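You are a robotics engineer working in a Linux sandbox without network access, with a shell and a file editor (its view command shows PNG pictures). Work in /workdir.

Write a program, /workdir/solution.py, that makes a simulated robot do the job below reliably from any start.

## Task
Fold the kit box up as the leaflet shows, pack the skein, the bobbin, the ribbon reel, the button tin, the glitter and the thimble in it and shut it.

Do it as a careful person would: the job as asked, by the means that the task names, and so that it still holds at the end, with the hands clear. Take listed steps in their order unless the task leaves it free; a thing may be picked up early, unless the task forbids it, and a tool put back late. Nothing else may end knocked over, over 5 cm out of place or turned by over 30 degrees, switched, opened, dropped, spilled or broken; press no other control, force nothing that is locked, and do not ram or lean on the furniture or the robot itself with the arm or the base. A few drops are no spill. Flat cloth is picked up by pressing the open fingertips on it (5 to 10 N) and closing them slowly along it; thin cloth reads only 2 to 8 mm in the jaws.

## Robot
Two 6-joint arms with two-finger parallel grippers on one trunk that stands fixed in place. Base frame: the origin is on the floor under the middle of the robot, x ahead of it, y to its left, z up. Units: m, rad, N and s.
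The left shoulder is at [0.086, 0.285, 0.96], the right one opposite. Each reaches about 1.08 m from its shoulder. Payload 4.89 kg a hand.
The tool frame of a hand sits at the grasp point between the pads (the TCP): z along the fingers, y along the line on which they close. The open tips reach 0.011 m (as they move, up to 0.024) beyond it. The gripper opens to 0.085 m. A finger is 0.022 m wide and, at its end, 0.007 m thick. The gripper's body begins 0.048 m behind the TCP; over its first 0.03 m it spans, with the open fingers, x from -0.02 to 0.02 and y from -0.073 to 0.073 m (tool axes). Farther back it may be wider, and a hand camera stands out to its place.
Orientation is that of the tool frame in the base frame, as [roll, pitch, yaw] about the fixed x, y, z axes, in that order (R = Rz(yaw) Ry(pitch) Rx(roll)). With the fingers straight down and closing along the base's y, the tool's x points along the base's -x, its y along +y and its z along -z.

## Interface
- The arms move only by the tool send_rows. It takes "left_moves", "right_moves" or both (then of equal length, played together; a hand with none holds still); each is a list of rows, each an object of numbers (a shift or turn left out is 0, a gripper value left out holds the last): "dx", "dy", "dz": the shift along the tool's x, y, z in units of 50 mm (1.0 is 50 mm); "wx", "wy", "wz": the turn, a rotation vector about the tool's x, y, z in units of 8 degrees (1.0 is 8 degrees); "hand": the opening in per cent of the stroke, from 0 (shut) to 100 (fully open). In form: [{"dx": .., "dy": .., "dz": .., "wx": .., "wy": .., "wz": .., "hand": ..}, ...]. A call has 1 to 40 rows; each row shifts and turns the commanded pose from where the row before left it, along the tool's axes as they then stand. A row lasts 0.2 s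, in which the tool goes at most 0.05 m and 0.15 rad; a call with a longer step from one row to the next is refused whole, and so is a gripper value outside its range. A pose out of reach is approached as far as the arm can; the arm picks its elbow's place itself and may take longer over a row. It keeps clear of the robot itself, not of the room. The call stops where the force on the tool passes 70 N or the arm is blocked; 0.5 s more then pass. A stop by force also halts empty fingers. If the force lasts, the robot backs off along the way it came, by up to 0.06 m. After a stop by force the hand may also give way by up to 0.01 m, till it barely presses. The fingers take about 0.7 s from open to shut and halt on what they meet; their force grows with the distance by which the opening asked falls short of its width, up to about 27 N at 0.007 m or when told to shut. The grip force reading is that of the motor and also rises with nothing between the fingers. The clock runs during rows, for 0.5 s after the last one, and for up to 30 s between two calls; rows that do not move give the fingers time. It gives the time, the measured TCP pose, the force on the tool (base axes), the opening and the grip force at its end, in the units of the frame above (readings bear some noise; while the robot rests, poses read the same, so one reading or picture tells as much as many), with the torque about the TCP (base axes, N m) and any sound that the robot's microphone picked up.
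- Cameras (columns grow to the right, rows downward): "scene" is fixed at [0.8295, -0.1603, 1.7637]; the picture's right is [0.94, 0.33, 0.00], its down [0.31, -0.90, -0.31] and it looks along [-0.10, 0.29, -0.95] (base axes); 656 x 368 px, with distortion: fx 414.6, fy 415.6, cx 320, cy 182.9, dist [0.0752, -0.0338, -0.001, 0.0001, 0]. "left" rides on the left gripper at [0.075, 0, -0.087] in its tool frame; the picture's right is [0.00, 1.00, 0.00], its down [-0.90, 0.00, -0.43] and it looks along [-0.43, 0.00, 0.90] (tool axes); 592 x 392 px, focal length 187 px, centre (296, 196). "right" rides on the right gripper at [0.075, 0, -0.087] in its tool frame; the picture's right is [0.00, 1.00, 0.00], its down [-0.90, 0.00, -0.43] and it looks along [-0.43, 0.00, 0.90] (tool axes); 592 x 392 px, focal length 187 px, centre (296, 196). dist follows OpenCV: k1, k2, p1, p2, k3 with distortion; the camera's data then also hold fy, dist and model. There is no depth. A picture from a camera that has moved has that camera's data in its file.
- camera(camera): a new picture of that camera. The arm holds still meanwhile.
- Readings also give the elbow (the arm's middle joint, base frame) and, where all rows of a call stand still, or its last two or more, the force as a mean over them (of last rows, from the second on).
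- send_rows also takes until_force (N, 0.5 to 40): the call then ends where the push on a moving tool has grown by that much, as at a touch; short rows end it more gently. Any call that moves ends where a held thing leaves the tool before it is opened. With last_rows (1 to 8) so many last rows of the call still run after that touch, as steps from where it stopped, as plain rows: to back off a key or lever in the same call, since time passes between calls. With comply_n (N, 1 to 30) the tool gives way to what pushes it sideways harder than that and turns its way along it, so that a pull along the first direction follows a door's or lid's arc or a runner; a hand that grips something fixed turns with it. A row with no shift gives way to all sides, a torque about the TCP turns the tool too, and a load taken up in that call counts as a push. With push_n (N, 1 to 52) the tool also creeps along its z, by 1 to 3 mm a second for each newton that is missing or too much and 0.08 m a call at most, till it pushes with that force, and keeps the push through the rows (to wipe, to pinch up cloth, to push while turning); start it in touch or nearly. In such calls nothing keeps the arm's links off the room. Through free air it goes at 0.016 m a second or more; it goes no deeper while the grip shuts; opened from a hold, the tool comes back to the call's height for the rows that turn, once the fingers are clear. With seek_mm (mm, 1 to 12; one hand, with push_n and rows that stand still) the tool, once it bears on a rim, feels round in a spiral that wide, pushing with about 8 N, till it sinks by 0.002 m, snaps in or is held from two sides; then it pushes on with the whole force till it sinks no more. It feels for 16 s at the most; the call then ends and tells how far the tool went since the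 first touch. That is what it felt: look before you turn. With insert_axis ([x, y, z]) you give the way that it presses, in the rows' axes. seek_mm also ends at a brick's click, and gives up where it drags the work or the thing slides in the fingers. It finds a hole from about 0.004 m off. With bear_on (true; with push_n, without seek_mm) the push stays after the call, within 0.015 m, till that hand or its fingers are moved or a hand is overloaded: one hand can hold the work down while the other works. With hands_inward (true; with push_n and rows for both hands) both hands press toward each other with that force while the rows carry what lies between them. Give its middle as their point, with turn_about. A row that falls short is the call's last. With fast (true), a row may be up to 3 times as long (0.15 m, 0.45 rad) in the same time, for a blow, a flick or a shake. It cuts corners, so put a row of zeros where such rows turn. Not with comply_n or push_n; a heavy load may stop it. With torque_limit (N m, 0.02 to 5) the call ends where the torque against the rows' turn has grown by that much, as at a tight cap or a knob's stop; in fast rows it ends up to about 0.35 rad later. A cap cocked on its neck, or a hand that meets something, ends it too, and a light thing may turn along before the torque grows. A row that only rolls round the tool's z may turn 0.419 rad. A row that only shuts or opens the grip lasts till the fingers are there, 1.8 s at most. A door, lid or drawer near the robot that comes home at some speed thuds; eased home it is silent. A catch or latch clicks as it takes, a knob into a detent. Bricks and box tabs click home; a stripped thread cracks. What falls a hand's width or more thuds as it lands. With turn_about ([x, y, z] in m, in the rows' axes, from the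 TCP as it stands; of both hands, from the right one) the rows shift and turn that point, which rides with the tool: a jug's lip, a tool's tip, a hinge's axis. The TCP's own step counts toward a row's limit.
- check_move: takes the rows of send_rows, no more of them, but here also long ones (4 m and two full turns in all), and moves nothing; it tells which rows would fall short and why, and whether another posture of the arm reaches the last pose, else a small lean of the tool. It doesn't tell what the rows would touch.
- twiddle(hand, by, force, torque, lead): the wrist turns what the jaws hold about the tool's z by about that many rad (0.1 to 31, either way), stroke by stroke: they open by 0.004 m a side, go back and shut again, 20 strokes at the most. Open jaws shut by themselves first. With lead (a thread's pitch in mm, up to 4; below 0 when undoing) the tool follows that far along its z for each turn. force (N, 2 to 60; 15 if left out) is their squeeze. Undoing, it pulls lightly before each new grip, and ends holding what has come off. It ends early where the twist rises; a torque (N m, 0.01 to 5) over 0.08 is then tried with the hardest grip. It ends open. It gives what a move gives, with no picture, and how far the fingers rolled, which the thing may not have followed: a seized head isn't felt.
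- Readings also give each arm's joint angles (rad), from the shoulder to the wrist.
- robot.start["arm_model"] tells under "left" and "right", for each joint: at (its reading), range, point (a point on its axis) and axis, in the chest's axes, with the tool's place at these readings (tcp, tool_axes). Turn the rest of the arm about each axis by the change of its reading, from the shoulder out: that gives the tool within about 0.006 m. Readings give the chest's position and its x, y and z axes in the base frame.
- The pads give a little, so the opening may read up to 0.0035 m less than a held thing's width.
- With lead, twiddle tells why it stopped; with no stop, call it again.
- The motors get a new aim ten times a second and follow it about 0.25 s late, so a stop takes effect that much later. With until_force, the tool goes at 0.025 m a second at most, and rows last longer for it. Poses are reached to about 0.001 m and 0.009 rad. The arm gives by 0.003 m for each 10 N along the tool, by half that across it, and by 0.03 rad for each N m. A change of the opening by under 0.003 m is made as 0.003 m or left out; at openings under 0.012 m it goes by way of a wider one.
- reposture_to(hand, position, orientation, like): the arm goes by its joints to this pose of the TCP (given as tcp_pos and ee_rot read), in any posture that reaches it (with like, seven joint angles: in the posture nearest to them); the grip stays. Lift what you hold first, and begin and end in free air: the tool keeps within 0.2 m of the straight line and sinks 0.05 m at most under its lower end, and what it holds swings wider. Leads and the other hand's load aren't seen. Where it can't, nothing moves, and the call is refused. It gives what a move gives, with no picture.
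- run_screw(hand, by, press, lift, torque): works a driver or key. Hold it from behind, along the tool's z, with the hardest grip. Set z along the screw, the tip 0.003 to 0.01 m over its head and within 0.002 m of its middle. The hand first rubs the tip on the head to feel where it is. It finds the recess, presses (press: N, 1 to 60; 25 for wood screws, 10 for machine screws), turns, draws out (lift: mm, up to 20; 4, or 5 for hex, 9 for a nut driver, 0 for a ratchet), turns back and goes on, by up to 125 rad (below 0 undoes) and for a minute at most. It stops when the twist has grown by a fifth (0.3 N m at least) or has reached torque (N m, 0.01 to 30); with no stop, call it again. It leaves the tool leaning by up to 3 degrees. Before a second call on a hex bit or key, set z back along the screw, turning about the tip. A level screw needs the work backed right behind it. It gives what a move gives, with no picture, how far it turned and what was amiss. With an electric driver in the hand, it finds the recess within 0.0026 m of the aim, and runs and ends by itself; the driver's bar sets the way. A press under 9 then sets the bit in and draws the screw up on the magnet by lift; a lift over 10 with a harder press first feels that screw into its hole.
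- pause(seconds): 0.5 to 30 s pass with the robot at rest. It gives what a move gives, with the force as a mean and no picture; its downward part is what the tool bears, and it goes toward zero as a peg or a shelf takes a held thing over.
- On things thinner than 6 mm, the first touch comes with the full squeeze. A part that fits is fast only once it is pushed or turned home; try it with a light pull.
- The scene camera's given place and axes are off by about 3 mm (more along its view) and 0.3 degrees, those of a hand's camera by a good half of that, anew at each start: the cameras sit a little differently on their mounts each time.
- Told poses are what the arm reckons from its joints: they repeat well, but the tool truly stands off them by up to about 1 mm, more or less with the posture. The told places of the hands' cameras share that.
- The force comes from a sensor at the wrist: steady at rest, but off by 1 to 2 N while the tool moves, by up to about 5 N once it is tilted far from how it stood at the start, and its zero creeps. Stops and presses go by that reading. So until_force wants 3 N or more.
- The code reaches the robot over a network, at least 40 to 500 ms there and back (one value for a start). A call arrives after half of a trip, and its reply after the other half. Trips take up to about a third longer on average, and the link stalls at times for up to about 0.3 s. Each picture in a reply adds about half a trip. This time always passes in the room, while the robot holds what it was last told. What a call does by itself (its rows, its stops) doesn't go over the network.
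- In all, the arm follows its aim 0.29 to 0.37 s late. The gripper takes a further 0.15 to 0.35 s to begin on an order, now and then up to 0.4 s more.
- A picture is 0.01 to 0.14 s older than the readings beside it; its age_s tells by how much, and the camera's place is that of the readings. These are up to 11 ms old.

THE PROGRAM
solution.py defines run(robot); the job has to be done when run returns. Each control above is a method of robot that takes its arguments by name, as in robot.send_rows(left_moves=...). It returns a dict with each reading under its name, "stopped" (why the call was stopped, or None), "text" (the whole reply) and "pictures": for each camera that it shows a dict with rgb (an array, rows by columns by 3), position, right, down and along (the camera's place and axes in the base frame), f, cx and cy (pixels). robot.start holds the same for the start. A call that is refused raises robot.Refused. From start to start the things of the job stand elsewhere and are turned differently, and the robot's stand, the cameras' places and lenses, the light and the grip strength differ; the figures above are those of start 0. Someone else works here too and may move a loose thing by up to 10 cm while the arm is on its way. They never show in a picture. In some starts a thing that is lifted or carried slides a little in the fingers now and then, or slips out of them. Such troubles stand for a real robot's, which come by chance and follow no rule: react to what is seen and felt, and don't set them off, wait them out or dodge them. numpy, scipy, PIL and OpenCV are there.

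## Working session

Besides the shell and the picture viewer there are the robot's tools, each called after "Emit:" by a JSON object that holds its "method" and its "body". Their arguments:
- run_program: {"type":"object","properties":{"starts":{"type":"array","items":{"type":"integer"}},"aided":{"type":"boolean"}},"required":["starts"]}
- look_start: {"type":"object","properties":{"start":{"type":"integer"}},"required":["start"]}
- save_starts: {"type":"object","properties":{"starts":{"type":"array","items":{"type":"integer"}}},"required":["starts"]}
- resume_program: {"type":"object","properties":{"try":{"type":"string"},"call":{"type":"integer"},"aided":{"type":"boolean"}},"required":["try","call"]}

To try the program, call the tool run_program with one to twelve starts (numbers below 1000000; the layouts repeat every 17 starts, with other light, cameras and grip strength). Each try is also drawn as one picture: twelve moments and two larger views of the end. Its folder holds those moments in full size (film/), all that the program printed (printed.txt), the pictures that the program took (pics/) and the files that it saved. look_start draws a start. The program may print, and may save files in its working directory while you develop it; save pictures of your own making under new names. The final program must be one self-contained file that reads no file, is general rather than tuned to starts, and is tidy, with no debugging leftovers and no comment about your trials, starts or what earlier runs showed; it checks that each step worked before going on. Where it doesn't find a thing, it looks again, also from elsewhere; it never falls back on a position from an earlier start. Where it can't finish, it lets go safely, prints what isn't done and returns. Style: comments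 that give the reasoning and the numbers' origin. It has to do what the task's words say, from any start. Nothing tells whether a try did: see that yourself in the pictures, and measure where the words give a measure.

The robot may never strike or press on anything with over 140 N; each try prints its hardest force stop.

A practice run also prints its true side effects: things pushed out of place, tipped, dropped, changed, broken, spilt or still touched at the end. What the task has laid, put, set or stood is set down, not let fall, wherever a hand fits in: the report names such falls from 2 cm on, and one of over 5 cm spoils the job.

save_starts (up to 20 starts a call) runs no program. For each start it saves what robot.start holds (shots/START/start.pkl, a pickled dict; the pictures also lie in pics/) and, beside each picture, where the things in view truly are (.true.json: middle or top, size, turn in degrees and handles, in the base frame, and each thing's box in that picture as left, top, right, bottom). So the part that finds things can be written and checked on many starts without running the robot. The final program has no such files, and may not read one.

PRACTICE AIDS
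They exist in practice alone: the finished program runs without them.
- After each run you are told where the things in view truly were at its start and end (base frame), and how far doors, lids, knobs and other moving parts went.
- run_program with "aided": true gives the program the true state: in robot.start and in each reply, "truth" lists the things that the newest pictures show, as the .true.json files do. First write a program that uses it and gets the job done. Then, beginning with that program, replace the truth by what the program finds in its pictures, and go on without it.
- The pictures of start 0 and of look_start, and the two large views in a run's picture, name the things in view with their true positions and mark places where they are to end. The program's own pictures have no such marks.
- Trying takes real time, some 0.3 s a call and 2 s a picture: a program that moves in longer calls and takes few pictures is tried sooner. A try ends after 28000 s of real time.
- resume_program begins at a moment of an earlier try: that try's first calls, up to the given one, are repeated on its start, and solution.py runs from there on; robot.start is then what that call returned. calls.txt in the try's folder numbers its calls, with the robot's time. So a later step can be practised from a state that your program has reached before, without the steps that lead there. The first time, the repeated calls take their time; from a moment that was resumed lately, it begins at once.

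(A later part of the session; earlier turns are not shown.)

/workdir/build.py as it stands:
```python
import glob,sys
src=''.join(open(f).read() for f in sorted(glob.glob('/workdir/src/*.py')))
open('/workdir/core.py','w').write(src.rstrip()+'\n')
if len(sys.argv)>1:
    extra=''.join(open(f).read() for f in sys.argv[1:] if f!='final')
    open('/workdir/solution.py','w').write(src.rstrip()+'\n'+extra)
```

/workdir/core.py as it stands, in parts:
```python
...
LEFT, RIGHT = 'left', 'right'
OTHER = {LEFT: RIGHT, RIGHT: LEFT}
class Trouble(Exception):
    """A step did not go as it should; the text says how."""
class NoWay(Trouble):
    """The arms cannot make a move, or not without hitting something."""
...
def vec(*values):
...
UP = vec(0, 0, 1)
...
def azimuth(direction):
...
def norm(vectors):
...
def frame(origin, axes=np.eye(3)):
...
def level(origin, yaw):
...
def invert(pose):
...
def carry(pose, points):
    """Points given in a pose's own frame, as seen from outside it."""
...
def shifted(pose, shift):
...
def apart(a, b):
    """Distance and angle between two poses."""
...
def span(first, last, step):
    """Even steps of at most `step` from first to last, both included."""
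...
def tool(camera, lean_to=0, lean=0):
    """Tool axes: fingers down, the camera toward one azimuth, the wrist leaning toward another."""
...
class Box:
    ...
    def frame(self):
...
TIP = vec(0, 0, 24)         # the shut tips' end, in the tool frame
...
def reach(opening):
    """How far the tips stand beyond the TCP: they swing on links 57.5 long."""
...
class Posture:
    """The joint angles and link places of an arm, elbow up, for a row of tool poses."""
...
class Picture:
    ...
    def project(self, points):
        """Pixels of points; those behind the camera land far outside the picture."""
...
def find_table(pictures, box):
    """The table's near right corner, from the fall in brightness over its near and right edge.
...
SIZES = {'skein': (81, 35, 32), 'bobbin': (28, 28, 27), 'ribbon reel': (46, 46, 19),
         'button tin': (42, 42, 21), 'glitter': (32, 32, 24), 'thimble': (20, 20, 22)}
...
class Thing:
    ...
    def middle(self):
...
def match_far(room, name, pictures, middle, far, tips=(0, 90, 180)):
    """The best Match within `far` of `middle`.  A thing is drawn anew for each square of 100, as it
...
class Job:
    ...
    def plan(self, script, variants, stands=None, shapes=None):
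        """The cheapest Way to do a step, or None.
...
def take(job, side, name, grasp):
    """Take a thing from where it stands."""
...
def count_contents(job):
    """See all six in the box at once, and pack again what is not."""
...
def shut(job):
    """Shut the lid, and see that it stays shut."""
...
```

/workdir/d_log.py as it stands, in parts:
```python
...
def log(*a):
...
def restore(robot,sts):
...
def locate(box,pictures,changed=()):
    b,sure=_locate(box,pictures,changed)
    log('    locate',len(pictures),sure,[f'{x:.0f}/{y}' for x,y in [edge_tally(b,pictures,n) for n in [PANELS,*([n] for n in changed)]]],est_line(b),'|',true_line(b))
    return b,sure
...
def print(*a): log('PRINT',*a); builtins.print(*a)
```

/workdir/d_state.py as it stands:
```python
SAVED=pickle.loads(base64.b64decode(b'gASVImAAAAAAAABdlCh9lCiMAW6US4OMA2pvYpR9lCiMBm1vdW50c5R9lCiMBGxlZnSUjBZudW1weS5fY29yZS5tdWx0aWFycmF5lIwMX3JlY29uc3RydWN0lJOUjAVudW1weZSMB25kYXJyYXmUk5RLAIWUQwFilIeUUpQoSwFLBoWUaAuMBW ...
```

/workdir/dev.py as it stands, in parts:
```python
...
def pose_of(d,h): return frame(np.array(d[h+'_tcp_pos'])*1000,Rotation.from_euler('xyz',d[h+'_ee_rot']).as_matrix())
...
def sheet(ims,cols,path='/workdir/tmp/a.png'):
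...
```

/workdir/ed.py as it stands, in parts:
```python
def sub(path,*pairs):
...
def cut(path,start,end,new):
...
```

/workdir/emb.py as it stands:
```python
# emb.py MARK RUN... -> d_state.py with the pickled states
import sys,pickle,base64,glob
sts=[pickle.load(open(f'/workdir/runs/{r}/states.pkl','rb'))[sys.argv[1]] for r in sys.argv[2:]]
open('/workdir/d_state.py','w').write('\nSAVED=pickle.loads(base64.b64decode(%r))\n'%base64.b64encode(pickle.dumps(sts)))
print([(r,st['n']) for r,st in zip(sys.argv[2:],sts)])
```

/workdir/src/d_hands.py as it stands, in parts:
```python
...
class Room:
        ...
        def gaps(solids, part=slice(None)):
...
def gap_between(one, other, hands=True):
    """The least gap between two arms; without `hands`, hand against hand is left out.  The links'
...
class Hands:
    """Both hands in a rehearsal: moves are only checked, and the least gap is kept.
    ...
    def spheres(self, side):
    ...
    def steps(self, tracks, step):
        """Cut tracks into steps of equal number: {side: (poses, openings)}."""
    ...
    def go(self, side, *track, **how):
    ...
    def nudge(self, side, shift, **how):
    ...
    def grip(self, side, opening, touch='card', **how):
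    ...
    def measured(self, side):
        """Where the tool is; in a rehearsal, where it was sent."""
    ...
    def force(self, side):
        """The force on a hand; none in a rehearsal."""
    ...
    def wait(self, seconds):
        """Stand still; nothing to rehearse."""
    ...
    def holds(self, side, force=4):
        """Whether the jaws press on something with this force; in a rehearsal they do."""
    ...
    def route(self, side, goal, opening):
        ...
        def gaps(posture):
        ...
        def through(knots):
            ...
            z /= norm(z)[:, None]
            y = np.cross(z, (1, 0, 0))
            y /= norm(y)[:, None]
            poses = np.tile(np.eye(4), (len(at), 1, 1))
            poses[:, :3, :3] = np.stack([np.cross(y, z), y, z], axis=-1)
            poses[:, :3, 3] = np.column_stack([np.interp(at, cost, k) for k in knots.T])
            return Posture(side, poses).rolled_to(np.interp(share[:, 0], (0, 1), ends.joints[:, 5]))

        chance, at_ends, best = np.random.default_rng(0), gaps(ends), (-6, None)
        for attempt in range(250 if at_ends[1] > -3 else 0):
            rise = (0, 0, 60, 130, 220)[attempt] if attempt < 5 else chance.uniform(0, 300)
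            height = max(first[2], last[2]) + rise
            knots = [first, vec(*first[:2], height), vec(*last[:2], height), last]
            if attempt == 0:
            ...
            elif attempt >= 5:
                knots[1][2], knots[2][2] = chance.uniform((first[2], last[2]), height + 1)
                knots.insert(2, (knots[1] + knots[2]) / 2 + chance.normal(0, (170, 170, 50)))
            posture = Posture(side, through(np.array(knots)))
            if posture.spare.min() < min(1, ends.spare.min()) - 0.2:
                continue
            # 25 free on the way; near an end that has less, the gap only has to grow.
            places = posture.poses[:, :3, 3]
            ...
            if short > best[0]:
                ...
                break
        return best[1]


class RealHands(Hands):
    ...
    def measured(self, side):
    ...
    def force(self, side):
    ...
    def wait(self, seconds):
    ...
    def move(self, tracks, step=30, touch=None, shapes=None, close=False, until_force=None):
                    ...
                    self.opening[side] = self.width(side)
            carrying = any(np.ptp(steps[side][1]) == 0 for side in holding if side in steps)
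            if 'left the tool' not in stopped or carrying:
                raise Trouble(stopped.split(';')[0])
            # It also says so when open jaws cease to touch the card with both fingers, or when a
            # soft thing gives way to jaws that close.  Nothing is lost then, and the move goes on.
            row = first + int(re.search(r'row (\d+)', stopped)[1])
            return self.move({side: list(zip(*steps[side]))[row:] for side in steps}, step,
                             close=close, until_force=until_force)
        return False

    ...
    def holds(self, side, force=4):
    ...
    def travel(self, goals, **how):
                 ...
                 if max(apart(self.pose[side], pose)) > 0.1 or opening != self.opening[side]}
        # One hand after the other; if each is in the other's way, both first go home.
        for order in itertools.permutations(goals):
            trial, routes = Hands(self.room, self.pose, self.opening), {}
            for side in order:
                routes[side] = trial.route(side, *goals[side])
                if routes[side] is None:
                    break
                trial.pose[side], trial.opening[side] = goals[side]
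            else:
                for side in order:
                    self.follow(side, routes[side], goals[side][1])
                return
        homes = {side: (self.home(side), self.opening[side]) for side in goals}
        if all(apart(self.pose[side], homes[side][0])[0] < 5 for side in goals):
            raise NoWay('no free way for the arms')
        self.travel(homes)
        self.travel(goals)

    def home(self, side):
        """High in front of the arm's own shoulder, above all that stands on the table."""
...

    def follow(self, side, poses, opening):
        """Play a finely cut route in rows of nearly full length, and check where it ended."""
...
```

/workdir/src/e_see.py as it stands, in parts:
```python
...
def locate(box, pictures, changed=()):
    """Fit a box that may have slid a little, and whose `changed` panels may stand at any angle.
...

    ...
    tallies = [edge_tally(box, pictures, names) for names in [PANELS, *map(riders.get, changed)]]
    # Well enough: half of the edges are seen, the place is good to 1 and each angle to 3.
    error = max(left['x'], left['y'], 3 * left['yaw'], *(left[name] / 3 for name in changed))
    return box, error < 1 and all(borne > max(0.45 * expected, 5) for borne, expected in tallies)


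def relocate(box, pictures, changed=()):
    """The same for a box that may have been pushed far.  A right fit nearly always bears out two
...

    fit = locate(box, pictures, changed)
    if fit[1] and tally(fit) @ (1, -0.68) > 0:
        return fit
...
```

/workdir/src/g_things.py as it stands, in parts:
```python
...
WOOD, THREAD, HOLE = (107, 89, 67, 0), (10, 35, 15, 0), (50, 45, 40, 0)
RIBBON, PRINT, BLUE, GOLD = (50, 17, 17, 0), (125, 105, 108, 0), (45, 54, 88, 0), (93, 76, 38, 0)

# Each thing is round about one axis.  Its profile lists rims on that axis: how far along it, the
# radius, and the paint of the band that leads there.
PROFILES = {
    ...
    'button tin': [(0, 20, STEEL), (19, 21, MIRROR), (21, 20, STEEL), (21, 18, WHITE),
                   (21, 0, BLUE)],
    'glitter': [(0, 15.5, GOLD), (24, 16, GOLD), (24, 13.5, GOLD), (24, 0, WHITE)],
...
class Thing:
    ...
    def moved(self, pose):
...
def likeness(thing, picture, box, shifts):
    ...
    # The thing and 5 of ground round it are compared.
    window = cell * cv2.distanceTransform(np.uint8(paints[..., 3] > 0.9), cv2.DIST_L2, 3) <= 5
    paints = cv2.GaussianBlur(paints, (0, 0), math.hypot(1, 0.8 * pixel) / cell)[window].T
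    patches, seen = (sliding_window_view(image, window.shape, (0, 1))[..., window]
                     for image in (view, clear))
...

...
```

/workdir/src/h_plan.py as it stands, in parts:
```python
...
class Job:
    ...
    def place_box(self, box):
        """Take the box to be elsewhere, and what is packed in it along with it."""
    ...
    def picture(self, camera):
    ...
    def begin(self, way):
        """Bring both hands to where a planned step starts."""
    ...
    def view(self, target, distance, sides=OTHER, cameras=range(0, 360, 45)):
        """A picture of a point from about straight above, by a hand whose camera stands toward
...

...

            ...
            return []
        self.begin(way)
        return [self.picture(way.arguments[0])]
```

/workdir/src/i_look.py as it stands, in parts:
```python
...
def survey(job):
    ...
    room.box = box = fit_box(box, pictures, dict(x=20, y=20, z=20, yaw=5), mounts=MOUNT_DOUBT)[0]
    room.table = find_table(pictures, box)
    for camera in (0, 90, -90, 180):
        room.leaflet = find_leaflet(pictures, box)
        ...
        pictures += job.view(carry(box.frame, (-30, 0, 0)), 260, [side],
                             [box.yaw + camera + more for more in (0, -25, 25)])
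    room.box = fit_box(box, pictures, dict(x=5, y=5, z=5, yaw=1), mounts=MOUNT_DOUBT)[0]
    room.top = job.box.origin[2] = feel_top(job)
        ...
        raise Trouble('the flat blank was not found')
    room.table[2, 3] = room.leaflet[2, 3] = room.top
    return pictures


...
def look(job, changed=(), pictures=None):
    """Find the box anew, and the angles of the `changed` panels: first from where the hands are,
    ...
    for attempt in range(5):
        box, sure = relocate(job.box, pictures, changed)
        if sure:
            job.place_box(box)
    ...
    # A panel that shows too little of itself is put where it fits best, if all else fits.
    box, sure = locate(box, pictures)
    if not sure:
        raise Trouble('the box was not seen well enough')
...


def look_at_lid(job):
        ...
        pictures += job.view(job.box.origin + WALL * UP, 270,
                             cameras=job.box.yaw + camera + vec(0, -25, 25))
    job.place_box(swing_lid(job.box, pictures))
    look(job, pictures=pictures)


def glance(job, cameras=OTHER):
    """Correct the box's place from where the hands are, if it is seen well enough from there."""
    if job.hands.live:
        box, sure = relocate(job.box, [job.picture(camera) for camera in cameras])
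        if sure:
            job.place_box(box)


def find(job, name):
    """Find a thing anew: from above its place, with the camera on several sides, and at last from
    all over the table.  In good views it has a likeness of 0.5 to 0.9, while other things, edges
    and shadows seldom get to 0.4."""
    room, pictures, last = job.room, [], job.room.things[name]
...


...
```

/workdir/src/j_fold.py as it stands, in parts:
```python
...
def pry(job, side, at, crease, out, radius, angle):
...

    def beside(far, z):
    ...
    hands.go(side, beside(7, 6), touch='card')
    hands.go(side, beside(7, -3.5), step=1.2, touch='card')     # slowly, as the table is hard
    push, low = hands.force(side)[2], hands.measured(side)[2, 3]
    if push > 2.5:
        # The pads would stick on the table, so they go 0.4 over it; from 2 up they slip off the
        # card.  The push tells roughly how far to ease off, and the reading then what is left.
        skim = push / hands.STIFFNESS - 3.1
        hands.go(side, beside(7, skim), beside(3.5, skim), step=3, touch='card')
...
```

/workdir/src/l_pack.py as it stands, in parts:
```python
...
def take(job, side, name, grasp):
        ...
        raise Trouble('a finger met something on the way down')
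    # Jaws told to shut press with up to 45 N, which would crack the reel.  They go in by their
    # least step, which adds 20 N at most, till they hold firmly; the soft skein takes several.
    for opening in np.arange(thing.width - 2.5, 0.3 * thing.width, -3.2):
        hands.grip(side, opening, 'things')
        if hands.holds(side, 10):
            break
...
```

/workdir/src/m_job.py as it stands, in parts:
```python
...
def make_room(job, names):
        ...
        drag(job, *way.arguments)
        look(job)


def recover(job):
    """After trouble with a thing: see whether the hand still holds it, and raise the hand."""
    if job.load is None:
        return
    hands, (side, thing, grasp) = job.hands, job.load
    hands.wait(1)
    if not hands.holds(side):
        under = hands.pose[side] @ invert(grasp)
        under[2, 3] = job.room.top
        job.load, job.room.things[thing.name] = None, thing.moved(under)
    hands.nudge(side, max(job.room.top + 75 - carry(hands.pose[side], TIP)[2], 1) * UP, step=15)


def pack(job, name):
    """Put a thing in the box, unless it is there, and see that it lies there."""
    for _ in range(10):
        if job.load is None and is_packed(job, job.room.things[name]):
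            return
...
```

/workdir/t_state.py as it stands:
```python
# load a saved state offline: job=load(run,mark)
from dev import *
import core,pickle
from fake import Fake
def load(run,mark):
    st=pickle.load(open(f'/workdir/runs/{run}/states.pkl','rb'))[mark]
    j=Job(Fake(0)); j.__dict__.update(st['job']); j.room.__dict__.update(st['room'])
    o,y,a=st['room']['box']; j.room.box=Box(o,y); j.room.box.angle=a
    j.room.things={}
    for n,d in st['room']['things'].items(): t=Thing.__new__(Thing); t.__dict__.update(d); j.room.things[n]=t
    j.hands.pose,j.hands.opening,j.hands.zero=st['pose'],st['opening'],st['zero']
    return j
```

```bash
cd /workdir && cat ed.py && cat > e.py <<'EOF'
from ed import *
# table
sub('src/i_look.py',"""    room.table = find_table(pictures, box)
    for camera in (0, 90, -90, 180):""","""    room.table = find_table(pictures, box)      # for now, as its near edge may be hidden
    for camera in (0, 90, -90, 180):""")
sub('src/i_look.py',"""                             [box.yaw + camera + more for more in (0, -25, 25)])
    room.box = fit_box""","""                             box.yaw + camera + vec(0, -25, 25))
    pictures += job.view(carry(box.frame, (-330, 0, 0)), 300,
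                         cameras=box.yaw + vec(60, 90, 120, -60, -90, -120))
    room.box = fit_box""")
sub('src/i_look.py',"""    room.table[2, 3] = room.leaflet[2, 3] = room.top
""","""    room.table, room.leaflet[2, 3] = find_table(pictures, job.box), room.top
""")
# tin
sub('src/g_things.py',"""(93, 76, 38, 0)

""","""(93, 76, 38, 0)
MOTLEY = (45, 54, 88, -0.05)    # a share below zero marks print that is left out of comparisons

""")
sub('src/g_things.py',"""                   (21, 0, BLUE)],""","""                   (21, 13, BLUE), (21, 0, MOTLEY)],""")
sub('src/g_things.py',"""cv2.DIST_L2, 3) <= 5
""","""cv2.DIST_L2, 3) <= 5
    window &= paints[..., 3] > -0.02
""")
# routes
sub('src/d_hands.py',"""gaps(ends), (-6, None)""","""gaps(ends), (-np.inf, None)""")
sub('src/d_hands.py',"""                knots[1][2], knots[2][2] = chance.uniform((first[2], last[2]), height + 1)
""","""                knots[1][2], knots[2][2] = chance.uniform((first[2], last[2]), height + 1)
                knots[1:3] += chance.normal(0, (30, 30, 0), (2, 3)) * (attempt % 2)
""")
cut('src/d_hands.py',"""            # 25 free on the way""","""        return best[1]""","""            # 25 free on the way, or 10 at a pinch; near an end that has less, the gap has to grow.
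            places, free = posture.poses[:, :3, 3], gaps(posture)
            need = np.minimum(at_ends[0] + norm(places - first) / 6,
                              at_ends[1] + norm(places - last) / 6).clip(max=25)
            short = (free - need).min()
            if short > best[0] and (free > np.minimum(need - 6, 10)).all():
                best = short, posture.poses
            if short > -2 or attempt > 60 and best[0] > -6:
                break
""")
cut('src/d_hands.py',"""        # One hand after the other; if each""","""    def home(self, side):""","""        # One hand after the other; if each is in the other's way, both first go home.
        homes = {side: (self.home(side), self.opening[side]) for side in goals}
        direct, detours = (list(itertools.permutations(ends.items())) for ends in (goals, homes))
        for legs in direct + [detour + order for detour in detours for order in direct]:
            trial, routes = Hands(self.room, self.pose, self.opening), []
            for side, (pose, opening) in legs:
                routes.append(trial.route(side, pose, opening))
                if routes[-1] is None:
                    break
                trial.pose[side], trial.opening[side] = pose, opening
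            else:
                for (side, (_, opening)), route in zip(legs, routes):
                    self.follow(side, route, opening)
                return
        raise NoWay('no free way for the arms')

""")
sub('src/h_plan.py',"""        self.begin(way)
        return [self.picture(way.arguments[0])]""","""        try:
            self.begin(way)
        except NoWay:
            return []
        return [self.picture(way.arguments[0])]""")
# stops while the jaws close
cut('src/d_hands.py',"""            carrying = any(""","""            row = first + int""","""            if 'left the tool' not in stopped:
                raise Trouble(stopped.split(';')[0])
            # It also says so when a soft thing gives way to jaws that close; the caller checks the
            # grip.  And when open jaws cease to touch the card with both fingers; that is no loss.
            if all(np.allclose(poses[0], poses[-1]) for poses, _ in steps.values()):
                return False
            if set(holding) & set(steps):
                raise Trouble('it slipped from the fingers')
""")
# locate's error
sub('src/e_see.py',"""    Returns it, and whether the pictures bear it out well enough to work by.\"\"\"""","""    Returns it and its standard error, in which an angle's degrees count a third; that is infinite
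    if the pictures bear out less than about half of the edges.\"\"\"""")
cut('src/e_see.py',"""    # Well enough: half of""","""def relocate""","""    error = max(left['x'], left['y'], 3 * left['yaw'], *(left[name] / 3 for name in changed))
    return box, error if all(borne > max(0.45 * due, 5) for borne, due in tallies) else np.inf


""")
sub('src/e_see.py',"if fit[1] and tally","if fit[1] < 3 and tally")
sub('src/i_look.py',"""        box, sure = relocate(job.box, pictures, changed)
        if sure:""","""        box, error = relocate(job.box, pictures, changed)
        if error < 1:""")
sub('src/i_look.py',"""    box, sure = locate(box, pictures)
    if not sure:""","""    box, error = locate(box, pictures)
    if error >= 1:""")
cut('src/i_look.py',"def glance(","def find(job",'''def glance(job, cameras=OTHER):
    """Correct the box's place from where the hands are, if it is seen well from there.  Returns
    whether it is now known; for that, a poor view will do if it shows the box unmoved."""
    if not job.hands.live:
        return True
    box, error = relocate(job.box, [job.picture(camera) for camera in cameras])
    if error < 1:
        job.place_box(box)
    return error < 3 and max(apart(box.frame, job.box.frame)) < 3


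''')
sub('src/m_job.py',"""            look(job)
            way, planned""","""            if not glance(job):
                look(job)
            way, planned""")
# grip and recover
cut('src/l_pack.py',"    # Jaws told to shut press","        hands.grip(side, opening","""    # Jaws told to shut press with up to 45 N, which would crack the reel.  They go in by their
    # least step, which adds 20 N at most, till they hold firmly.  The skein gives by 12 till then.
    first = thing.width - (15 if name == 'skein' else 2.5)
    for opening in np.arange(first, 0.3 * thing.width, -3.2):
""")
cut('src/m_job.py',"def recover(job):","def pack(job",'''def recover(job):
    """After trouble with a thing: unless the hand still carries it, open and raise the hand."""
    if job.load is None:
        return
    hands, (side, thing, grasp) = job.hands, job.load
    hands.wait(1)
    under = hands.pose[side] @ invert(grasp)
    if hands.holds(side) and under[2, 3] > job.room.top + 8:
        return
    hands.grip(side, max(hands.opening[side], thing.width + 8))
    job.load = None
    job.room.things[thing.name] = thing.moved(level(vec(*under[:2, 3], job.room.top),
                                                    azimuth(under[:3, 0])))
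    hands.nudge(side, max(job.room.top + 75 - carry(hands.pose[side], TIP)[2], 1) * UP, step=15)


''')
# pry
cut('src/j_fold.py',"    hands.go(side, beside(7, -3.5), step=1.2","    if push > 2.5:","""    for aim in (-1.5, -3.5):    # slowly and no deeper than need be, as the table is hard
        hands.go(side, beside(7, aim), step=1.2, touch='card')
        push, low = hands.force(side)[2], hands.measured(side)[2, 3]
        if push > 4:
            break
""")
sub('src/j_fold.py',"skim = push / hands.STIFFNESS - 3.1","skim = aim + push / hands.STIFFNESS + 0.4")
sub('d_log.py',"log('    locate',len(pictures),sure,","log('    locate',len(pictures),'%.1f'%sure,")
EOF
python e.py && awk 'length>100' src/*.py; python build.py d_log.py d_run.py && sed -n '/def move(self, tracks, step=30, touch=None, shapes=None, close=False, until_force=None):/,/def press/p' src/d_hands.py | tail -40
```

```text
def sub(path,*pairs):
    p='/workdir/'+path; s=open(p).read()
    for a,b in zip(pairs[::2],pairs[1::2]):
        assert s.count(a)==1,(path,s.count(a),a[:80])
        s=s.replace(a,b)
    open(p,'w').write(s)
def cut(path,start,end,new):
    p='/workdir/'+path; s=open(p).read(); i=s.index(start); j=s.index(end,i+1) if end else len(s)
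    open(p,'w').write(s[:i]+new+s[j:])
                if openings[i] != openings[i - 1]:
                    row['hand'] = float(np.clip(100 * openings[i] / STROKE, 0, 100))
                rows[side].append(row)
        count, options = len(poses) - 1, {'until_force': until_force} if until_force else {}
        holding = [side for side in OTHER if self.holds(side) and not close]
        for first in range(0, count, 40):
            last = min(first + 40, count)
            self.call('send_rows', **{f'{side}_moves': rows[side][first:last] for side in rows},
                      **options)
            for side, (poses, openings) in steps.items():
                self.pose[side], self.opening[side] = poses[last], openings[last]
            stopped = self.reply['stopped']
            if not stopped:
                continue
            if until_force and 'as was asked' in stopped:
                # The robot then aims at the point of the way that the tool got to.
                for side, (poses, _) in steps.items():
                    fine = np.concatenate([between(*ends, 60) for ends in zip(poses, poses[1:])])
                    here = self.measured(side)
                    self.pose[side] = min(fine, key=lambda pose: sum(apart(pose, here)))
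                return True
            # After any other stop, it aims at where the hands are.
            for side in OTHER:
                self.pose[side] = self.measured(side)
                if side not in holding:
                    self.opening[side] = self.width(side)
            if 'left the tool' not in stopped:
                raise Trouble(stopped.split(';')[0])
            # It also says so when a soft thing gives way to jaws that close; the caller checks the
            # grip.  And when open jaws cease to touch the card with both fingers; that is no loss.
            if all(np.allclose(poses[0], poses[-1]) for poses, _ in steps.values()):
                return False
            if set(holding) & set(steps):
                raise Trouble('it slipped from the fingers')
            row = first + int(re.search(r'row (\d+)', stopped)[1])
            return self.move({side: list(zip(*steps[side]))[row:] for side in steps}, step,
                             close=close, until_force=until_force)
        return False

    def press(self, side, direction, force, within):
```

```bash
cd /workdir && cat > e.py <<'EOF'
from ed import *
cut('src/d_hands.py',"""            knots = [first, vec(*first[:2], height)""","""            if posture.spare.min() < min(1""","""            knots = np.array([first, (*first[:2], height), (*last[:2], height), last])
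            if attempt == 0:
                knots = np.array([first, first, last, last])
            elif attempt >= 5:
                knots[1:3, 2] = chance.uniform((first[2], last[2]), height + 1)
                knots[1:3] += chance.normal(0, (30, 30, 0), (2, 3)) * (attempt % 2)
                aside = knots[1:3].mean(0) + chance.normal(0, (170, 170, 50))
                knots = np.insert(knots, 2, aside, axis=0)
            posture = Posture(side, through(knots))
""")
cut('src/d_hands.py',"""            if 'left the tool' not in stopped:""","""            row = first + int""","""            carrying = any(np.ptp(steps[side][1]) == 0 for side in holding if side in steps)
            if 'left the tool' not in stopped or carrying:
                raise Trouble(stopped.split(';')[0])
            # It also says so when a soft thing gives way to jaws that close; the caller checks the
            # grip.  And when open jaws cease to touch the card with both fingers; that is no loss.
            if all(np.allclose(poses[0], poses[-1]) and openings[-1] < openings[0]
                   for poses, openings in steps.values()):
                return False
""")
EOF
python e.py && awk 'length>100' src/*.py; python build.py d_log.py d_run.py; cat > t_x.py <<'EOF'
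from t_state import *
j=load('071_start34','pack the ribbon reel')
rec=pickle.load(open('runs/071_start34/rec.pkl','rb')); e=rec[-1]
for s in OTHER: j.hands.pose[s]=pose_of(e,s); j.hands.opening[s]=1000*e[s+'_width']
j.room.things.pop('button tin')
h=Hands(j.room,j.hands.pose,j.hands.opening); R=h.spheres(RIGHT)
t=time.time(); r=h.route(LEFT,j.hands.home(LEFT),85); print(r is None,time.time()-t, gap_between(Posture(LEFT,r).spheres(85),R).round())
EOF
export OMP_NUM_THREADS=1 OPENBLAS_NUM_THREADS=1; python t_x.py; python t_tin.py
```

```text
False 0.10210275650024414 [ 20.  22.  28.  37.  47.  59.  73.  72.  59.  46.  36.  28.  24.  24.  29.  37.  48.  61.  70.  76.  83.  93. 105. 118. 130. 135. 142. 150. 161. 172. 183. 194. 205. 217. 229. 242. 256. 269. 283.
 281. 279. 277. 276. 276. 276. 276. 276. 276. 276. 276. 275.]
113 true [0.34 0.46 0.65 0.74 0.83] err [1.  2.2 4.1] false [0.26 0.42 0.53]
```

```bash
cd /workdir && cat > t_x.py <<'EOF'
from t_state import *
for n in (39,41,42,43,46,47,48,49,50):
    j=load(f'071_start{n}','fold the back wall')
    print(n,j.box.origin[:2].round(),{k[:4]:t.frame[:2,3].round().astype(int).tolist() for k,t in j.room.things.items()})
EOF
export OMP_NUM_THREADS=1 OPENBLAS_NUM_THREADS=1; python t_x.py; grep -h PRINT runs/05[4-9]*/log.txt runs/060*/log.txt runs/071*/log.txt | grep -i "skein\|bobbin\|reel\|tin\|glitter\|thimble" | grep -v "Not done" | sort | uniq -c
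```

```text
39 [619. -75.] {'skei': [953, -277], 'bobb': [870, -491], 'ribb': [824, -383], 'butt': [914, -538], 'glit': [936, -406], 'thim': [805, -539]}
41 [619. -76.] {'skei': [975, -299], 'bobb': [862, -395], 'ribb': [867, -483], 'butt': [908, -241], 'glit': [739, -418], 'thim': [852, -547]}
42 [676. 253.] {'skei': [1086, 241], 'bobb': [941, 376], 'ribb': [933, 205], 'butt': [1011, 429], 'glit': [912, 278], 'thim': [890, 369]}
43 [619. 227.] {'skei': [902, 384], 'bobb': [949, 275], 'ribb': [874, 152], 'butt': [949, 182], 'glit': [1005, 355], 'thim': [1046, 109]}
46 [592. 202.] {'skei': [943, 315], 'bobb': [1063, 249], 'ribb': [1035, 170], 'butt': [778, 99], 'glit': [946, 143], 'thim': [848, 172]}
47 [618. -75.] {'skei': [1062, -369], 'bobb': [964, -472], 'ribb': [890, -294], 'butt': [827, -423], 'glit': [930, -394], 'thim': [854, -536]}
48 [675. 249.] {'skei': [998, 185], 'bobb': [907, 215], 'ribb': [814, 188], 'butt': [955, 420], 'glit': [964, 279], 'thim': [878, 165]}
49 [589. 152.] {'skei': [969, 383], 'bobb': [866, 208], 'ribb': [901, 395], 'butt': [1011, 157], 'glit': [870, 85], 'thim': [995, 98]}
50 [626. 226.] {'skei': [990, 381], 'bobb': [832, 402], 'ribb': [1043, 114], 'butt': [892, 241], 'glit': [905, 427], 'thim': [837, 118]}
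      1 PRINT The bobbin gave trouble: the left jaws hold nothing
      1 PRINT The button tin gave trouble: stopped in row 6 (right hand): the held thing left the tool
      1 PRINT The button tin gave trouble: the right jaws read 0 mm, not 10 to 64.0
      1 PRINT The glitter gave trouble: the box has been moved
      1 PRINT The glitter gave trouble: the left jaws hold nothing
      1 PRINT The glitter gave trouble: the left jaws read 0 mm, not 10 to 54.0
      1 PRINT The ribbon reel gave trouble: stopped in row 15 (left hand): the held thing left the tool
      1 PRINT The ribbon reel gave trouble: the right jaws hold nothing
      4 PRINT The skein gave trouble: stopped in row 1 (left hand): the held thing left the tool
      1 PRINT The skein gave trouble: the box has been moved
      1 PRINT The skein gave trouble: the left jaws hold nothing
      1 PRINT The skein gave trouble: the right jaws hold nothing
      1 PRINT The thimble gave trouble: things do not stay put
```

```bash
cd /workdir && python emb.py "fold the back wall" 071_start48 071_start49 && cat > d_x.py <<'EOF'
def topple(job,side,name,camera):
    th=job.room.things[name]; h=job.hands
    mid=UP*th.height*0.55
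    def g(lean): 
        ax=tool(camera,camera+180,lean); return frame(mid+(3-reach(th.width))*ax[:,2],ax)
    take(job,side,name,g(40))
    P=[shifted(th.frame@g(a),22*UP) for a in span(40,-32,7)]
    h.go(side,*P,touch='things')
    h.go(side,shifted(P[-1],-22*UP),step=4,touch='things',until_force=3)
    h.grip(side,th.width+14,'things'); job.load=None
    h.nudge(side,80*UP,touch='things'); job.room.things[name]=th
@guarded
def run(robot):
    job=restore(robot,SAVED)
    for name in ('bobbin','thimble','glitter','ribbon reel'):
        way=job.plan(topple,[(0,(s,name,c)) for s in OTHER for c in range(0,360,15)],job.parking)
        if way is None: log('no way',name); continue
        job.begin(way); topple(job,*way.arguments); job.hands.wait(3)
        log('===== toppled',name)
        find(job,name); pack(job,name)
        log('===== packed',name)
    for name in SIZES: pack(job,name)
    count_contents(job); shut(job)
EOF
python build.py d_log.py d_state.py d_x.py
```

```text
[('071_start48', 268), ('071_start49', 259)]
```

Emit:
{"method": "resume_program", "body": {"try": "071_start48", "call": 268, "aided": true}}

```text
start 48: the program ran to its end; ended at 798 s after 108 calls; force stops 0; side effects: none; picture: runs/072_start48/film.png
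truly, at the start (base frame, m): kit box middle [0.65, 0.323, 0.741], turned 85.0 degrees; skein middle [0.996, 0.185, 0.756], turned 154.0 degrees; kit box inside top [0.649, 0.323, 0.743], turned 85.0 degrees; bobbin middle [0.906, 0.214, 0.753], turned 67.0 degrees; ribbon reel middle [0.813, 0.187, 0.749], turned -46.0 degrees; button tin middle [0.955, 0.419, 0.75], turned 135.0 degrees; glitter middle [0.963, 0.277, 0.752], turned -27.0 degrees; thimble middle [0.877, 0.165, 0.751], turned 134.0 degrees; kit box back wall middle [0.538, 0.332, 0.741], turned to -0.0 degrees (shut 90.0, open 0.0); kit box lid middle [0.432, 0.34, 0.741], turned to 0.0 degrees (shut 90.0, open 0.0); kit box right back ear middle [0.548, 0.449, 0.741], turned to 0.0 degrees (shut 90.0, open 0.0); kit box right lid wing middle [0.437, 0.447, 0.741], turned to 0.0 degrees (shut 90.0, open 0.0); kit box left back ear middle [0.53, 0.215, 0.741], turned to 0.0 degrees (shut 90.0, open 0.0); kit box left lid wing middle [0.42, 0.234, 0.741], turned to 0.0 degrees (shut 90.0, open 0.0); kit box right side middle [0.659, 0.44, 0.741], turned to 0.0 degrees (shut 90.0, open 0.0); kit box lid flap middle [0.33, 0.349, 0.741], turned to 0.0 degrees (shut 90.0, open 0.0)
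truly, at the end (base frame, m): kit box middle [0.675, 0.249, 0.741], turned 61.0 degrees; skein middle [0.996, 0.185, 0.756], turned 154.0 degrees; kit box inside top [0.674, 0.25, 0.743], turned 61.0 degrees; bobbin middle [0.726, 0.264, 0.757], turned -29.0 degrees; ribbon reel middle [0.813, 0.187, 0.749], turned -46.0 degrees; button tin middle [0.955, 0.419, 0.75], turned 135.0 degrees; glitter middle [0.963, 0.277, 0.752], turned -27.0 degrees; thimble middle [0.888, 0.159, 0.749], turned 146.0 degrees; leaflet middle [0.613, 0.632, 0.873], turned -11.0 degrees; kit box left side middle [0.63, 0.17, 0.767], turned to 90.0 degrees (shut 90.0, open 0.0); kit box right side middle [0.72, 0.329, 0.767], turned to 90.1 degrees (shut 90.0, open 0.0); kit box wall top middle [0.748, 0.209, 0.792], turned to 91.9 degrees (shut 90.0, open 0.0)
truly, parts that move: kit box back wall turns from 90 (shut) to 0 (open) degrees: -0 at the start, -0.1 to 88 on the way, 35.7 at the end; kit box lid turns from 90 (shut) to 0 (open) degrees: 0 at the start, -0.5 to 0.7 on the way, -0.5 at the end; kit box right back ear turns from 90 (shut) to 0 (open) degrees: 0 at the start, -76.7 to 160.1 on the way, 91.5 at the end; kit box right lid wing turns from 90 (shut) to 0 (open) degrees: 0 at the start, 0 to 158.2 on the way, 90.7 at the end; kit box left back ear turns from 90 (shut) to 0 (open) degrees: 0 at the start, -73 to 161.3 on the way, 92.4 at the end; kit box left lid wing turns from 90 (shut) to 0 (open) degrees: 0 at the start, 0 to 152.9 on the way, 88.6 at the end; kit box right side turns from 90 (shut) to 0 (open) degrees: 0 at the start, 0 to 160.4 on the way, 90.1 at the end; kit box lid flap turns from 90 (shut) to 0 (open) degrees: 0 at the start, 0 to 124.2 on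 the way, 71.1 at the end
The thimble gave trouble: the arms have no way to do it
Traceback (most recent call last):
  File "solution.py", line 2780, in run
    try: f(robot)
         ~^^^^^^^
  File "solution.py", line 2835, in run
    find(job,name); pack(job,name)
                    ~~~~^^^^^^^^^^
  File "solution.py", line 2628, in pack
    find(job, name)
    ~~~~^^^^^^^^^^^
  File "solution.py", line 1704, in find
    raise Trouble(f'the {name} was not found')
<run_path>.Trouble: the thimble was not found
```

```bash
cd /workdir && grep -v "  off \|File \|self\.\|\^\^" runs/072_start48/log.txt | cut -c1-170 | head -150
```

```text
    begin 1.9 topple ['left', 'bobbin', 75] least 46 
269 t547 R[ 105.2 -339.9  316.1] F[ 0. -1. -1.] w0.0  
270 t551 L[230.3  37.6  67. ] F[-2. -1.  0.] w54.0  
271 t552 l[230.2  38.1  67.2] F[-3. -1.  0.] w54.0  
272 t553 L[230.4  39.   69.6] F[-3. -1.  0.] w54.0  
273 t555 L[225.5  58.3  45. ] F[-0. -0.  0.] w54.0  
274 t558 L[218.9  84.7  12.2] F[-0. -0. -0.] w54.0  
275 t560 L[218.8  84.7  12.1] F[-0. -0. -0.] w27.6 g19  
276 t564 L[219.5  81.5  33.8] F[5. 1. 0.] w27.6 g18  
277 t566 L[219.2  81.   16.3] F[5. 1. 2.] w27.6 g18 STOP stopped in row 6 (left hand): the force on the tool changed by as much as w 
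278 t568 L[220.3  81.   17.5] F[5. 1. 0.] w41.6  
279 t570 L[220.   81.3  96.7] F[ 4.  1. -0.] w41.6  
280 t573 l[220.   81.2  96.8] F[4. 1. 0.] w41.6  
===== toppled bobbin
    begin 0.1 look_from ['left', ''] least 85 
281 t576 L[205.7  36.5 163.5] F[3. 1. 0.] w85.0  
    TRUE skein [996. 185. 756.] inbox [311.1 101.   15.4] yaw 154.0 tilt 0
    TRUE bobbin [907. 217. 754.] inbox [217.8  85.3  13.4] yaw -15.0 tilt 90
    TRUE ribbon reel [813. 187. 749.] inbox [150.6  13.1   8.4] yaw -46.0 tilt 0
    TRUE button tin [955. 419. 750.] inbox [160.7 284.9   9.4] yaw 135.0 tilt 0
    TRUE glitter [963. 277. 752.] inbox [237.3 165.   11.4] yaw -27.0 tilt 0
    TRUE thimble [877. 165. 751.] inbox [217.2  25.2  10.4] yaw 134.0 tilt 0
282   pic left true@[-0.1 -0.5] 0.3 tilt0 rs=90 rfe=90 ls=90 lfe=90 lbe=92 fw=90 wt=92 iw=87
    begin 0.0 look_from ['left', ''] least 85 
283 t578 L[203.7  37.3 144. ] F[ 0. -0.  0.] w85.0  
284   pic left true@[-0.1 -0.5] 0.3 tilt0 rs=90 rfe=90 ls=90 lfe=90 lbe=92 fw=90 wt=92 iw=87
    begin 2.1 fetch ['left', 'bobbin', '', ''] least 40 
285 t582 L[206.2  82.8  82.6] F[-0.  0. -0.] w50.0  
286   pic left true@[-0.1 -0.5] 0.3 tilt0 rs=90 rfe=90 ls=90 lfe=90 lbe=92 fw=90 wt=92 iw=87
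    begin 2.1 fetch ['left', 'bobbin', '', ''] least 40 
287 t584 L[207.1  82.4  82.2] F[-1.  0.  0.] w50.0  
288 t585 L[212.3  83.1  50.1] F[-0. -0.  0.] w50.0  
289 t588 L[219.8  85.5   7.9] F[-0. -0.  0.] w50.0  
290 t589 L[219.8  85.4   7.7] F[-0. -0.  0.] w28.1 g18  
291   pic left true@[-0.1 -0.5] 0.3 tilt0 rs=90 rfe=90 ls=90 lfe=90 lbe=92 fw=90 wt=92 iw=87
292   pic right true@[-0.1 -0.5] 0.3 tilt0 rs=90 rfe=90 ls=90 lfe=90 lbe=92 fw=90 wt=92 iw=87
    locate 2 1.3 ['38/52'] est@[674.9 249.7 740.6] -29.2 rs=90 rfe=90 rbe=92 ls=90 lfe=90 lbe=91 fw=90 wt=90 iw=90 bw=35 flap=72 rw=88 lw=91 | true@[ 0.4 -0.5] 0.2 tilt0 
    begin 1.5 deliver ['left', ''] least 40 
293 t594 L[37.6 36.8 67.9] F[ 1. -0.  0.] w28.1 g18  
    TRUE bobbin [725. 264. 815.] inbox [36.1 37.1 74.4] yaw -27.0 tilt 90
294   pic left true@[-0.1 -0.5] 0.3 tilt0 rs=90 rfe=90 ls=90 lfe=90 lbe=92 fw=90 wt=92 iw=87
    locate 1 0.6 ['139/152'] est@[674.8 249.8 740.6] -29.3 rs=90 rfe=90 rbe=91 ls=90 lfe=90 lbe=92 fw=90 wt=90 iw=90 bw=35 flap=72 rw=88 lw=91 | true@[ 0.5 -0.6] 0.3 tilt
295 t595 L[37.6 37.1 68.1] F[ 1. -0.  0.] w28.1 g18  
296 t596 L[37.6 36.8 55.5] F[-0. -0. -0.] w28.1 g17  
297 t599 L[38.1 36.9 10.4] F[ 0. -1.  1.] w28.1 g18 STOP stopped in row 10 (left hand): the force on the tool changed by as much as  
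298 t600 L[38.1 36.9 10.4] F[ 0. -0.  0.] w36.9  
299 t603 L[31.6 36.5 95.3] F[ 0. -0. -0.] w36.9  
    begin 0.1 look_from ['left', ''] least 85 
300 t604 L[ 22.3 -10.4 165.6] F[ 0. -0.  0.] w85.0  
    TRUE bobbin [726. 264. 757.] inbox [37.7 37.4 16.4] yaw -29.0 tilt 90
301   pic left true@[ 0.5 -0.6] 0.3 tilt0 rs=90 rfe=90 rbe=92 ls=90 lfe=90 fw=90 wt=92 iw=87
===== packed bobbin
    begin 0.3 topple ['left', 'thimble', 60] least 45 
302 t607 L[218.1 -21.8  68. ] F[-3. -1.  0.] w46.4  
303 t608 L[218.5  -0.4  42.5] F[ 1.  0. -0.] w46.4  
304 t611 L[219.7  27.4  10.5] F[-0. -0. -0.] w46.4  
305 t612 L[219.7  27.4  10.6] F[-0. -0. -0.] w17.2  
306 t614 L[219.7  27.4  10.2] F[-0. -0. -0.] w17.2 g16  
307 t617 L[219.   23.6  32.7] F[ 4.  1. -0.] w17.2 g17  
308 t619 L[219.3  23.7  12.1] F[5. 1. 1.] w17.2 g17 STOP stopped in row 6 (left hand): the force on the tool changed by as much as w 
309 t621 L[219.3  23.7  12.1] F[5. 1. 0.] w34.0  
310 t622 L[219.5  23.5  91.8] F[4. 1. 0.] w34.0  
311 t626 l[219.4  23.5  91.9] F[5. 1. 0.] w34.0  
===== toppled thimble
    begin 0.1 look_from ['left', ''] least 85 
312 t628 L[205.3 -21.9 160.2] F[ 3.  1. -1.] w85.0  
    TRUE thimble [888. 159. 749.] inbox [230.3  25.    8.4] yaw 146.0 tilt 96
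313   pic left true@[ 0.5 -0.6] 0.3 tilt0 rs=90 rfe=90 rbe=92 ls=90 lfe=90 fw=90 wt=92 iw=87
    begin 0.7 look_from ['left', ''] least 85 
314 t637 L[234.9  47.7 140.6] F[-0. -0.  0.] w85.0  
315   pic left true@[ 0.5 -0.6] 0.3 tilt0 rs=90 rfe=90 ls=90 lfe=90 lbe=92 fw=90 wt=92 iw=87
    begin 0.6 look_from ['left', ''] least 85 
316 t645 L[242.7 -17.7 159.5] F[0. 0. 0.] w85.0  
317   pic left true@[ 0.5 -0.6] 0.3 tilt0 rs=90 rfe=90 rbe=92 ls=90 lfe=90 fw=90 wt=92 iw=87
    begin 0.4 look_from ['left', ''] least 85 
318 t651 L[232.   72.3 158.7] F[0. 0. 0.] w85.0  
319   pic left true@[ 0.5 -0.6] 0.3 tilt0 rs=90 rfe=90 ls=90 lfe=90 lbe=92 fw=90 wt=92 iw=87
    begin 0.7 look_from ['left', ''] least 85 
320 t658 L[237.7  99.9 149.3] F[ 0. -1.  0.] w85.0  
321   pic left true@[ 0.5 -0.6] 0.3 tilt0 rs=90 rfe=90 ls=90 lfe=90 lbe=92 fw=90 wt=92 iw=87
    begin 0.3 look_from ['left', ''] least 85 
322 t663 L[105.7  26.1 149.2] F[-0.  0. -0.] w85.0  
323   pic left true@[ 0.5 -0.6] 0.3 tilt0 rs=90 rfe=90 ls=90 lfe=90 lbe=92 fw=90 wt=92 iw=87
    begin 0.7 look_from ['left', ''] least 85 
324 t671 L[ 95.9 352.  147.6] F[-0. -0.  0.] w85.0  
325   pic left true@[ 0.5 -0.6] 0.3 tilt0 ls=90 lfe=90 lbe=92 fw=90 wt=92 iw=87 lw=91
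    begin 0.6 look_from ['left', ''] least 85 
326 t678 L[ -1.6 218.4 148.8] F[ 0.  1. -0.] w85.0  
327   pic left true@[ 0.5 -0.6] 0.3 tilt0 ls=90 lfe=90 lbe=92 fw=90 wt=92 iw=87 lw=91
    begin 0.4 look_from ['left', ''] least 85 
328 t682 L[-91.4 -44.4 148.6] F[ 0.  0. -0.] w85.0  
329   pic left true@[ 0.5 -0.6] 0.3 tilt0 rs=90 rbe=92 lbe=92 bw=36 flap=71 rw=89 lw=91
    begin 0.2 look_from ['left', ''] least 85 
330 t686 L[ 67.1 -91.4 139.2] F[-1. -0. -0.] w85.0  
331   pic left true@[ 0.5 -0.6] 0.3 tilt0 rs=90 rfe=90 rbe=92 ls=90 lfe=90 fw=90 wt=92 iw=87
    begin 0.6 look_from ['left', ''] least 38 
332 t692 L[-288.1  136.7  147.7] F[ 1. -0.  0.] w85.0  
333   pic left true@[ 0.5 -0.6] 0.3 tilt0 rbe=92 lbe=92 bw=36 flap=71 rw=89 lw=91
    begin 0.0 look_from ['left', ''] least 48 
334 t694 L[-302.8   97.2  138.6] F[-0.  0. -0.] w85.0  
335   pic left true@[ 0.5 -0.6] 0.3 tilt0 rbe=92 lbe=92 bw=36 flap=71 rw=89 lw=91
    begin 13.7 fetch ['left', 'thimble', '', ''] least 5 
336 t700 L[-299.    95.8   63. ] F[ 0.  1. -1.] w46.4  
337   pic left true@[ 0.5 -0.6] 0.3 tilt0 rbe=92 lbe=92 bw=36 flap=71 rw=89 lw=91
    begin 0.1 look_from ['left', ''] least 54 
338 t704 L[-277.8  126.6  159. ] F[-0. -1.  1.] w85.0  
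339   pic left true@[ 0.5 -0.6] 0.3 tilt0 rbe=92 lbe=92 bw=36 flap=71 rw=89 lw=91
    begin 0.2 look_from ['left', ''] least 39 
340 t708 L[-337.5  149.7  137.6] F[-0.  0.  0.] w85.0  
341   pic left true@[ 0.5 -0.6] 0.3 tilt0 rbe=92 lbe=92 bw=36 flap=71 rw=89 lw=91
    begin 0.5 look_from ['left', ''] least 39 
342 t714 L[-211.5  107.3  159. ] F[-0. -0. -0.] w85.0  
343   pic left true@[ 0.5 -0.6] 0.3 tilt0 ls=90 lbe=92 bw=36 flap=71 rw=89 lw=91
    begin 0.1 look_from ['left', ''] least 85 
344 t718 L[-83.8 113.5 138. ] F[-0.  0.  0.] w85.0  
345   pic left true@[ 0.5 -0.6] 0.3 tilt0 rbe=92 ls=90 lfe=90 lbe=92 bw=36 flap=71 lw=91
PRINT The thimble gave trouble: the arms have no way to do it
    begin 0.0 look_from ['left', ''] least 85 
346 t720 L[-85.5 112.7 158.3] F[ 0.  0. -0.] w85.0  
347   pic left true@[ 0.5 -0.6] 0.3 tilt0 rbe=92 ls=90 lfe=90 lbe=92 bw=36 flap=71 lw=91
    begin 0.0 look_from ['left', ''] least 85 
348   pic left true@[ 0.5 -0.6] 0.3 tilt0 rbe=92 ls=90 lfe=90 lbe=92 bw=36 flap=71 lw=91
    begin 0.1 look_from ['left', ''] least 74 
349 t725 L[-114.7  135.4  158.4] F[ 0. -0. -0.] w85.0  
350   pic left true@[ 0.5 -0.6] 0.3 tilt0 ls=90 lbe=92 bw=36 flap=71 rw=89 lw=91
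    begin 0.8 look_from ['left', ''] least 21 
351 t733 L[-254.1   76.1  148. ] F[-0. -0.  1.] w85.0  
352   pic left true@[ 0.5 -0.6] 0.3 tilt0 rbe=92 lbe=92 bw=36 flap=71 rw=89 lw=91
    begin 0.5 look_from ['left', ''] least 84 
353 t739 L[-85.8 -82.5 149.1] F[0. 0. 0.] w85.0  
354   pic left true@[ 0.5 -0.6] 0.3 tilt0 rs=90 rbe=92 lbe=92 bw=36 flap=71 rw=89 lw=91
    begin 0.6 look_from ['left', ''] least 51 
355 t746 L[-72.7 273.8 148.2] F[ 0. -0. -0.] w85.0  
356   pic left true@[ 0.5 -0.6] 0.3 tilt0 ls=90 lfe=90 lbe=92 bw=36 flap=71 lw=91
    begin 0.5 look_from ['left', ''] least 85 
357 t752 L[106.5  25.6 148.8] F[-0.  1.  0.] w85.0  
358   pic left true@[ 0.5 -0.6] 0.3 tilt0 rs=90 rfe=90 ls=90 lfe=90 lbe=92 fw=90 wt=92 iw=87
    begin 0.5 look_from ['left', ''] least 85 
359 t758 L[-389.6   39.6  148. ] F[ 0. -1. -0.] w85.0  
360   pic left true@[ 0.5 -0.6] 0.3 tilt0 rbe=92 lbe=92 bw=36 flap=71 rw=89 lw=91
    begin 0.3 look_from ['left', ''] least 59 
361 t762 L[-277.9 -189.7  148.6] F[-0.  0.  0.] w85.0  
362   pic left true@[ 0.5 -0.6] 0.3 tilt0 rs=90 rbe=92 lbe=92 bw=36 flap=71 rw=89 lw=91
    begin 0.2 look_from ['left', ''] least 85 
363 t765 L[-325.7 -327.4  139.9] F[ 0.  0. -0.] w85.0  
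364   pic left true@[ 0.5 -0.6] 0.3 tilt0 rs=90 rfe=90 rbe=92 bw=36 flap=71 rw=89 lw=91
    begin 1.1 look_from ['left', ''] least 85 
365 t770 L[130.1 290.9 147.9] F[ 0. -1.  0.] w85.0  
366   pic left true@[ 0.5 -0.6] 0.3 tilt0 ls=90 lfe=90 lbe=92 fw=90 wt=92 iw=87 lw=91
    begin 2.3 look_from ['left', ''] least 85 
```

```bash
cd /workdir && cat > t_x.py <<'EOF'
from dev import *
import recs
from t_state import load as ls
j=ls('071_start48','fold the back wall')
E=[e for e in recs.load('072_start48') if 312<e['n']<338]
ims=[]
def crop(pic,c,size=60,px=200):
    p=pic.project(c); d=carry(invert(pic.pose),c)[2]; s=size/d*pic.focal[0]/px
    M=np.array([[s,0,p[0]-s*px/2],[0,s,p[1]-s*px/2]])
    return cv2.warpAffine(np.clip(pic.rgb,0,255).astype(np.uint8)[:,:,::-1],M,(px,px),flags=cv2.INTER_CUBIC|cv2.WARP_INVERSE_MAP)
c=vec(888,159,749)
j.room.things.pop('bobbin')
for e in E[:6]:
    ims.append(crop(e['pic'],c))
    print(e['n'],[('%.2f'%m.likeness,(m.thing.middle()-c).round(),round(azimuth(m.thing.frame[:3,0]))) for m in [match_far(j.room,'thimble',[e['pic']],c,50,[t]) for t in (0,90,180)]])
c2=carry(j.box.frame,(-299,96,10))
for e in E[-3:]: ims.append(crop(e['pic'],c2,150)); 
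m=match_far(j.room,'thimble',[e['pic'] for e in E[-4:-1]],c2,50); print(m.likeness,m.views,m.thing.tip,m.thing.middle())
ims.append(crop(E[-2]['pic'],m.thing.middle()))
sheet(ims,5)
EOF
export OMP_NUM_THREADS=1 OPENBLAS_NUM_THREADS=1; python t_x.py
```

```text
313 [('0.49', array([ 52., -19.,   3.]), 0), ('0.51', array([ 52., -23.,   2.]), 78), ('0.31', array([ 50., -18.,   3.]), 0)]
315 [('0.37', array([2., 0., 3.]), 0), ('0.40', array([-6.,  2.,  2.]), -18), ('0.24', array([26., -8.,  3.]), 0)]
317 [('0.45', array([ 38., -18.,   3.]), 0), ('0.47', array([ 38., -23.,   2.]), 75), ('0.17', array([-33.,  32.,   3.]), 0)]
319 [('0.51', array([ 24., -20.,   3.]), 0), ('0.48', array([ 24., -25.,   2.]), 78), ('0.32', array([ 48., -21.,   3.]), 0)]
321 [('0.36', array([2., 3., 3.]), 0), ('0.48', array([  2., -12.,   2.]), 141), ('0.44', array([-16.,   6.,   3.]), 0)]
323 [('0.30', array([-12.,   4.,   3.]), 0), ('0.46', array([-8.,  6.,  2.]), -102), ('0.29', array([-49., -17.,   3.]), 0)]
0.45813295245170593 1.0 180 [494.05 446.28 751.6 ]
```

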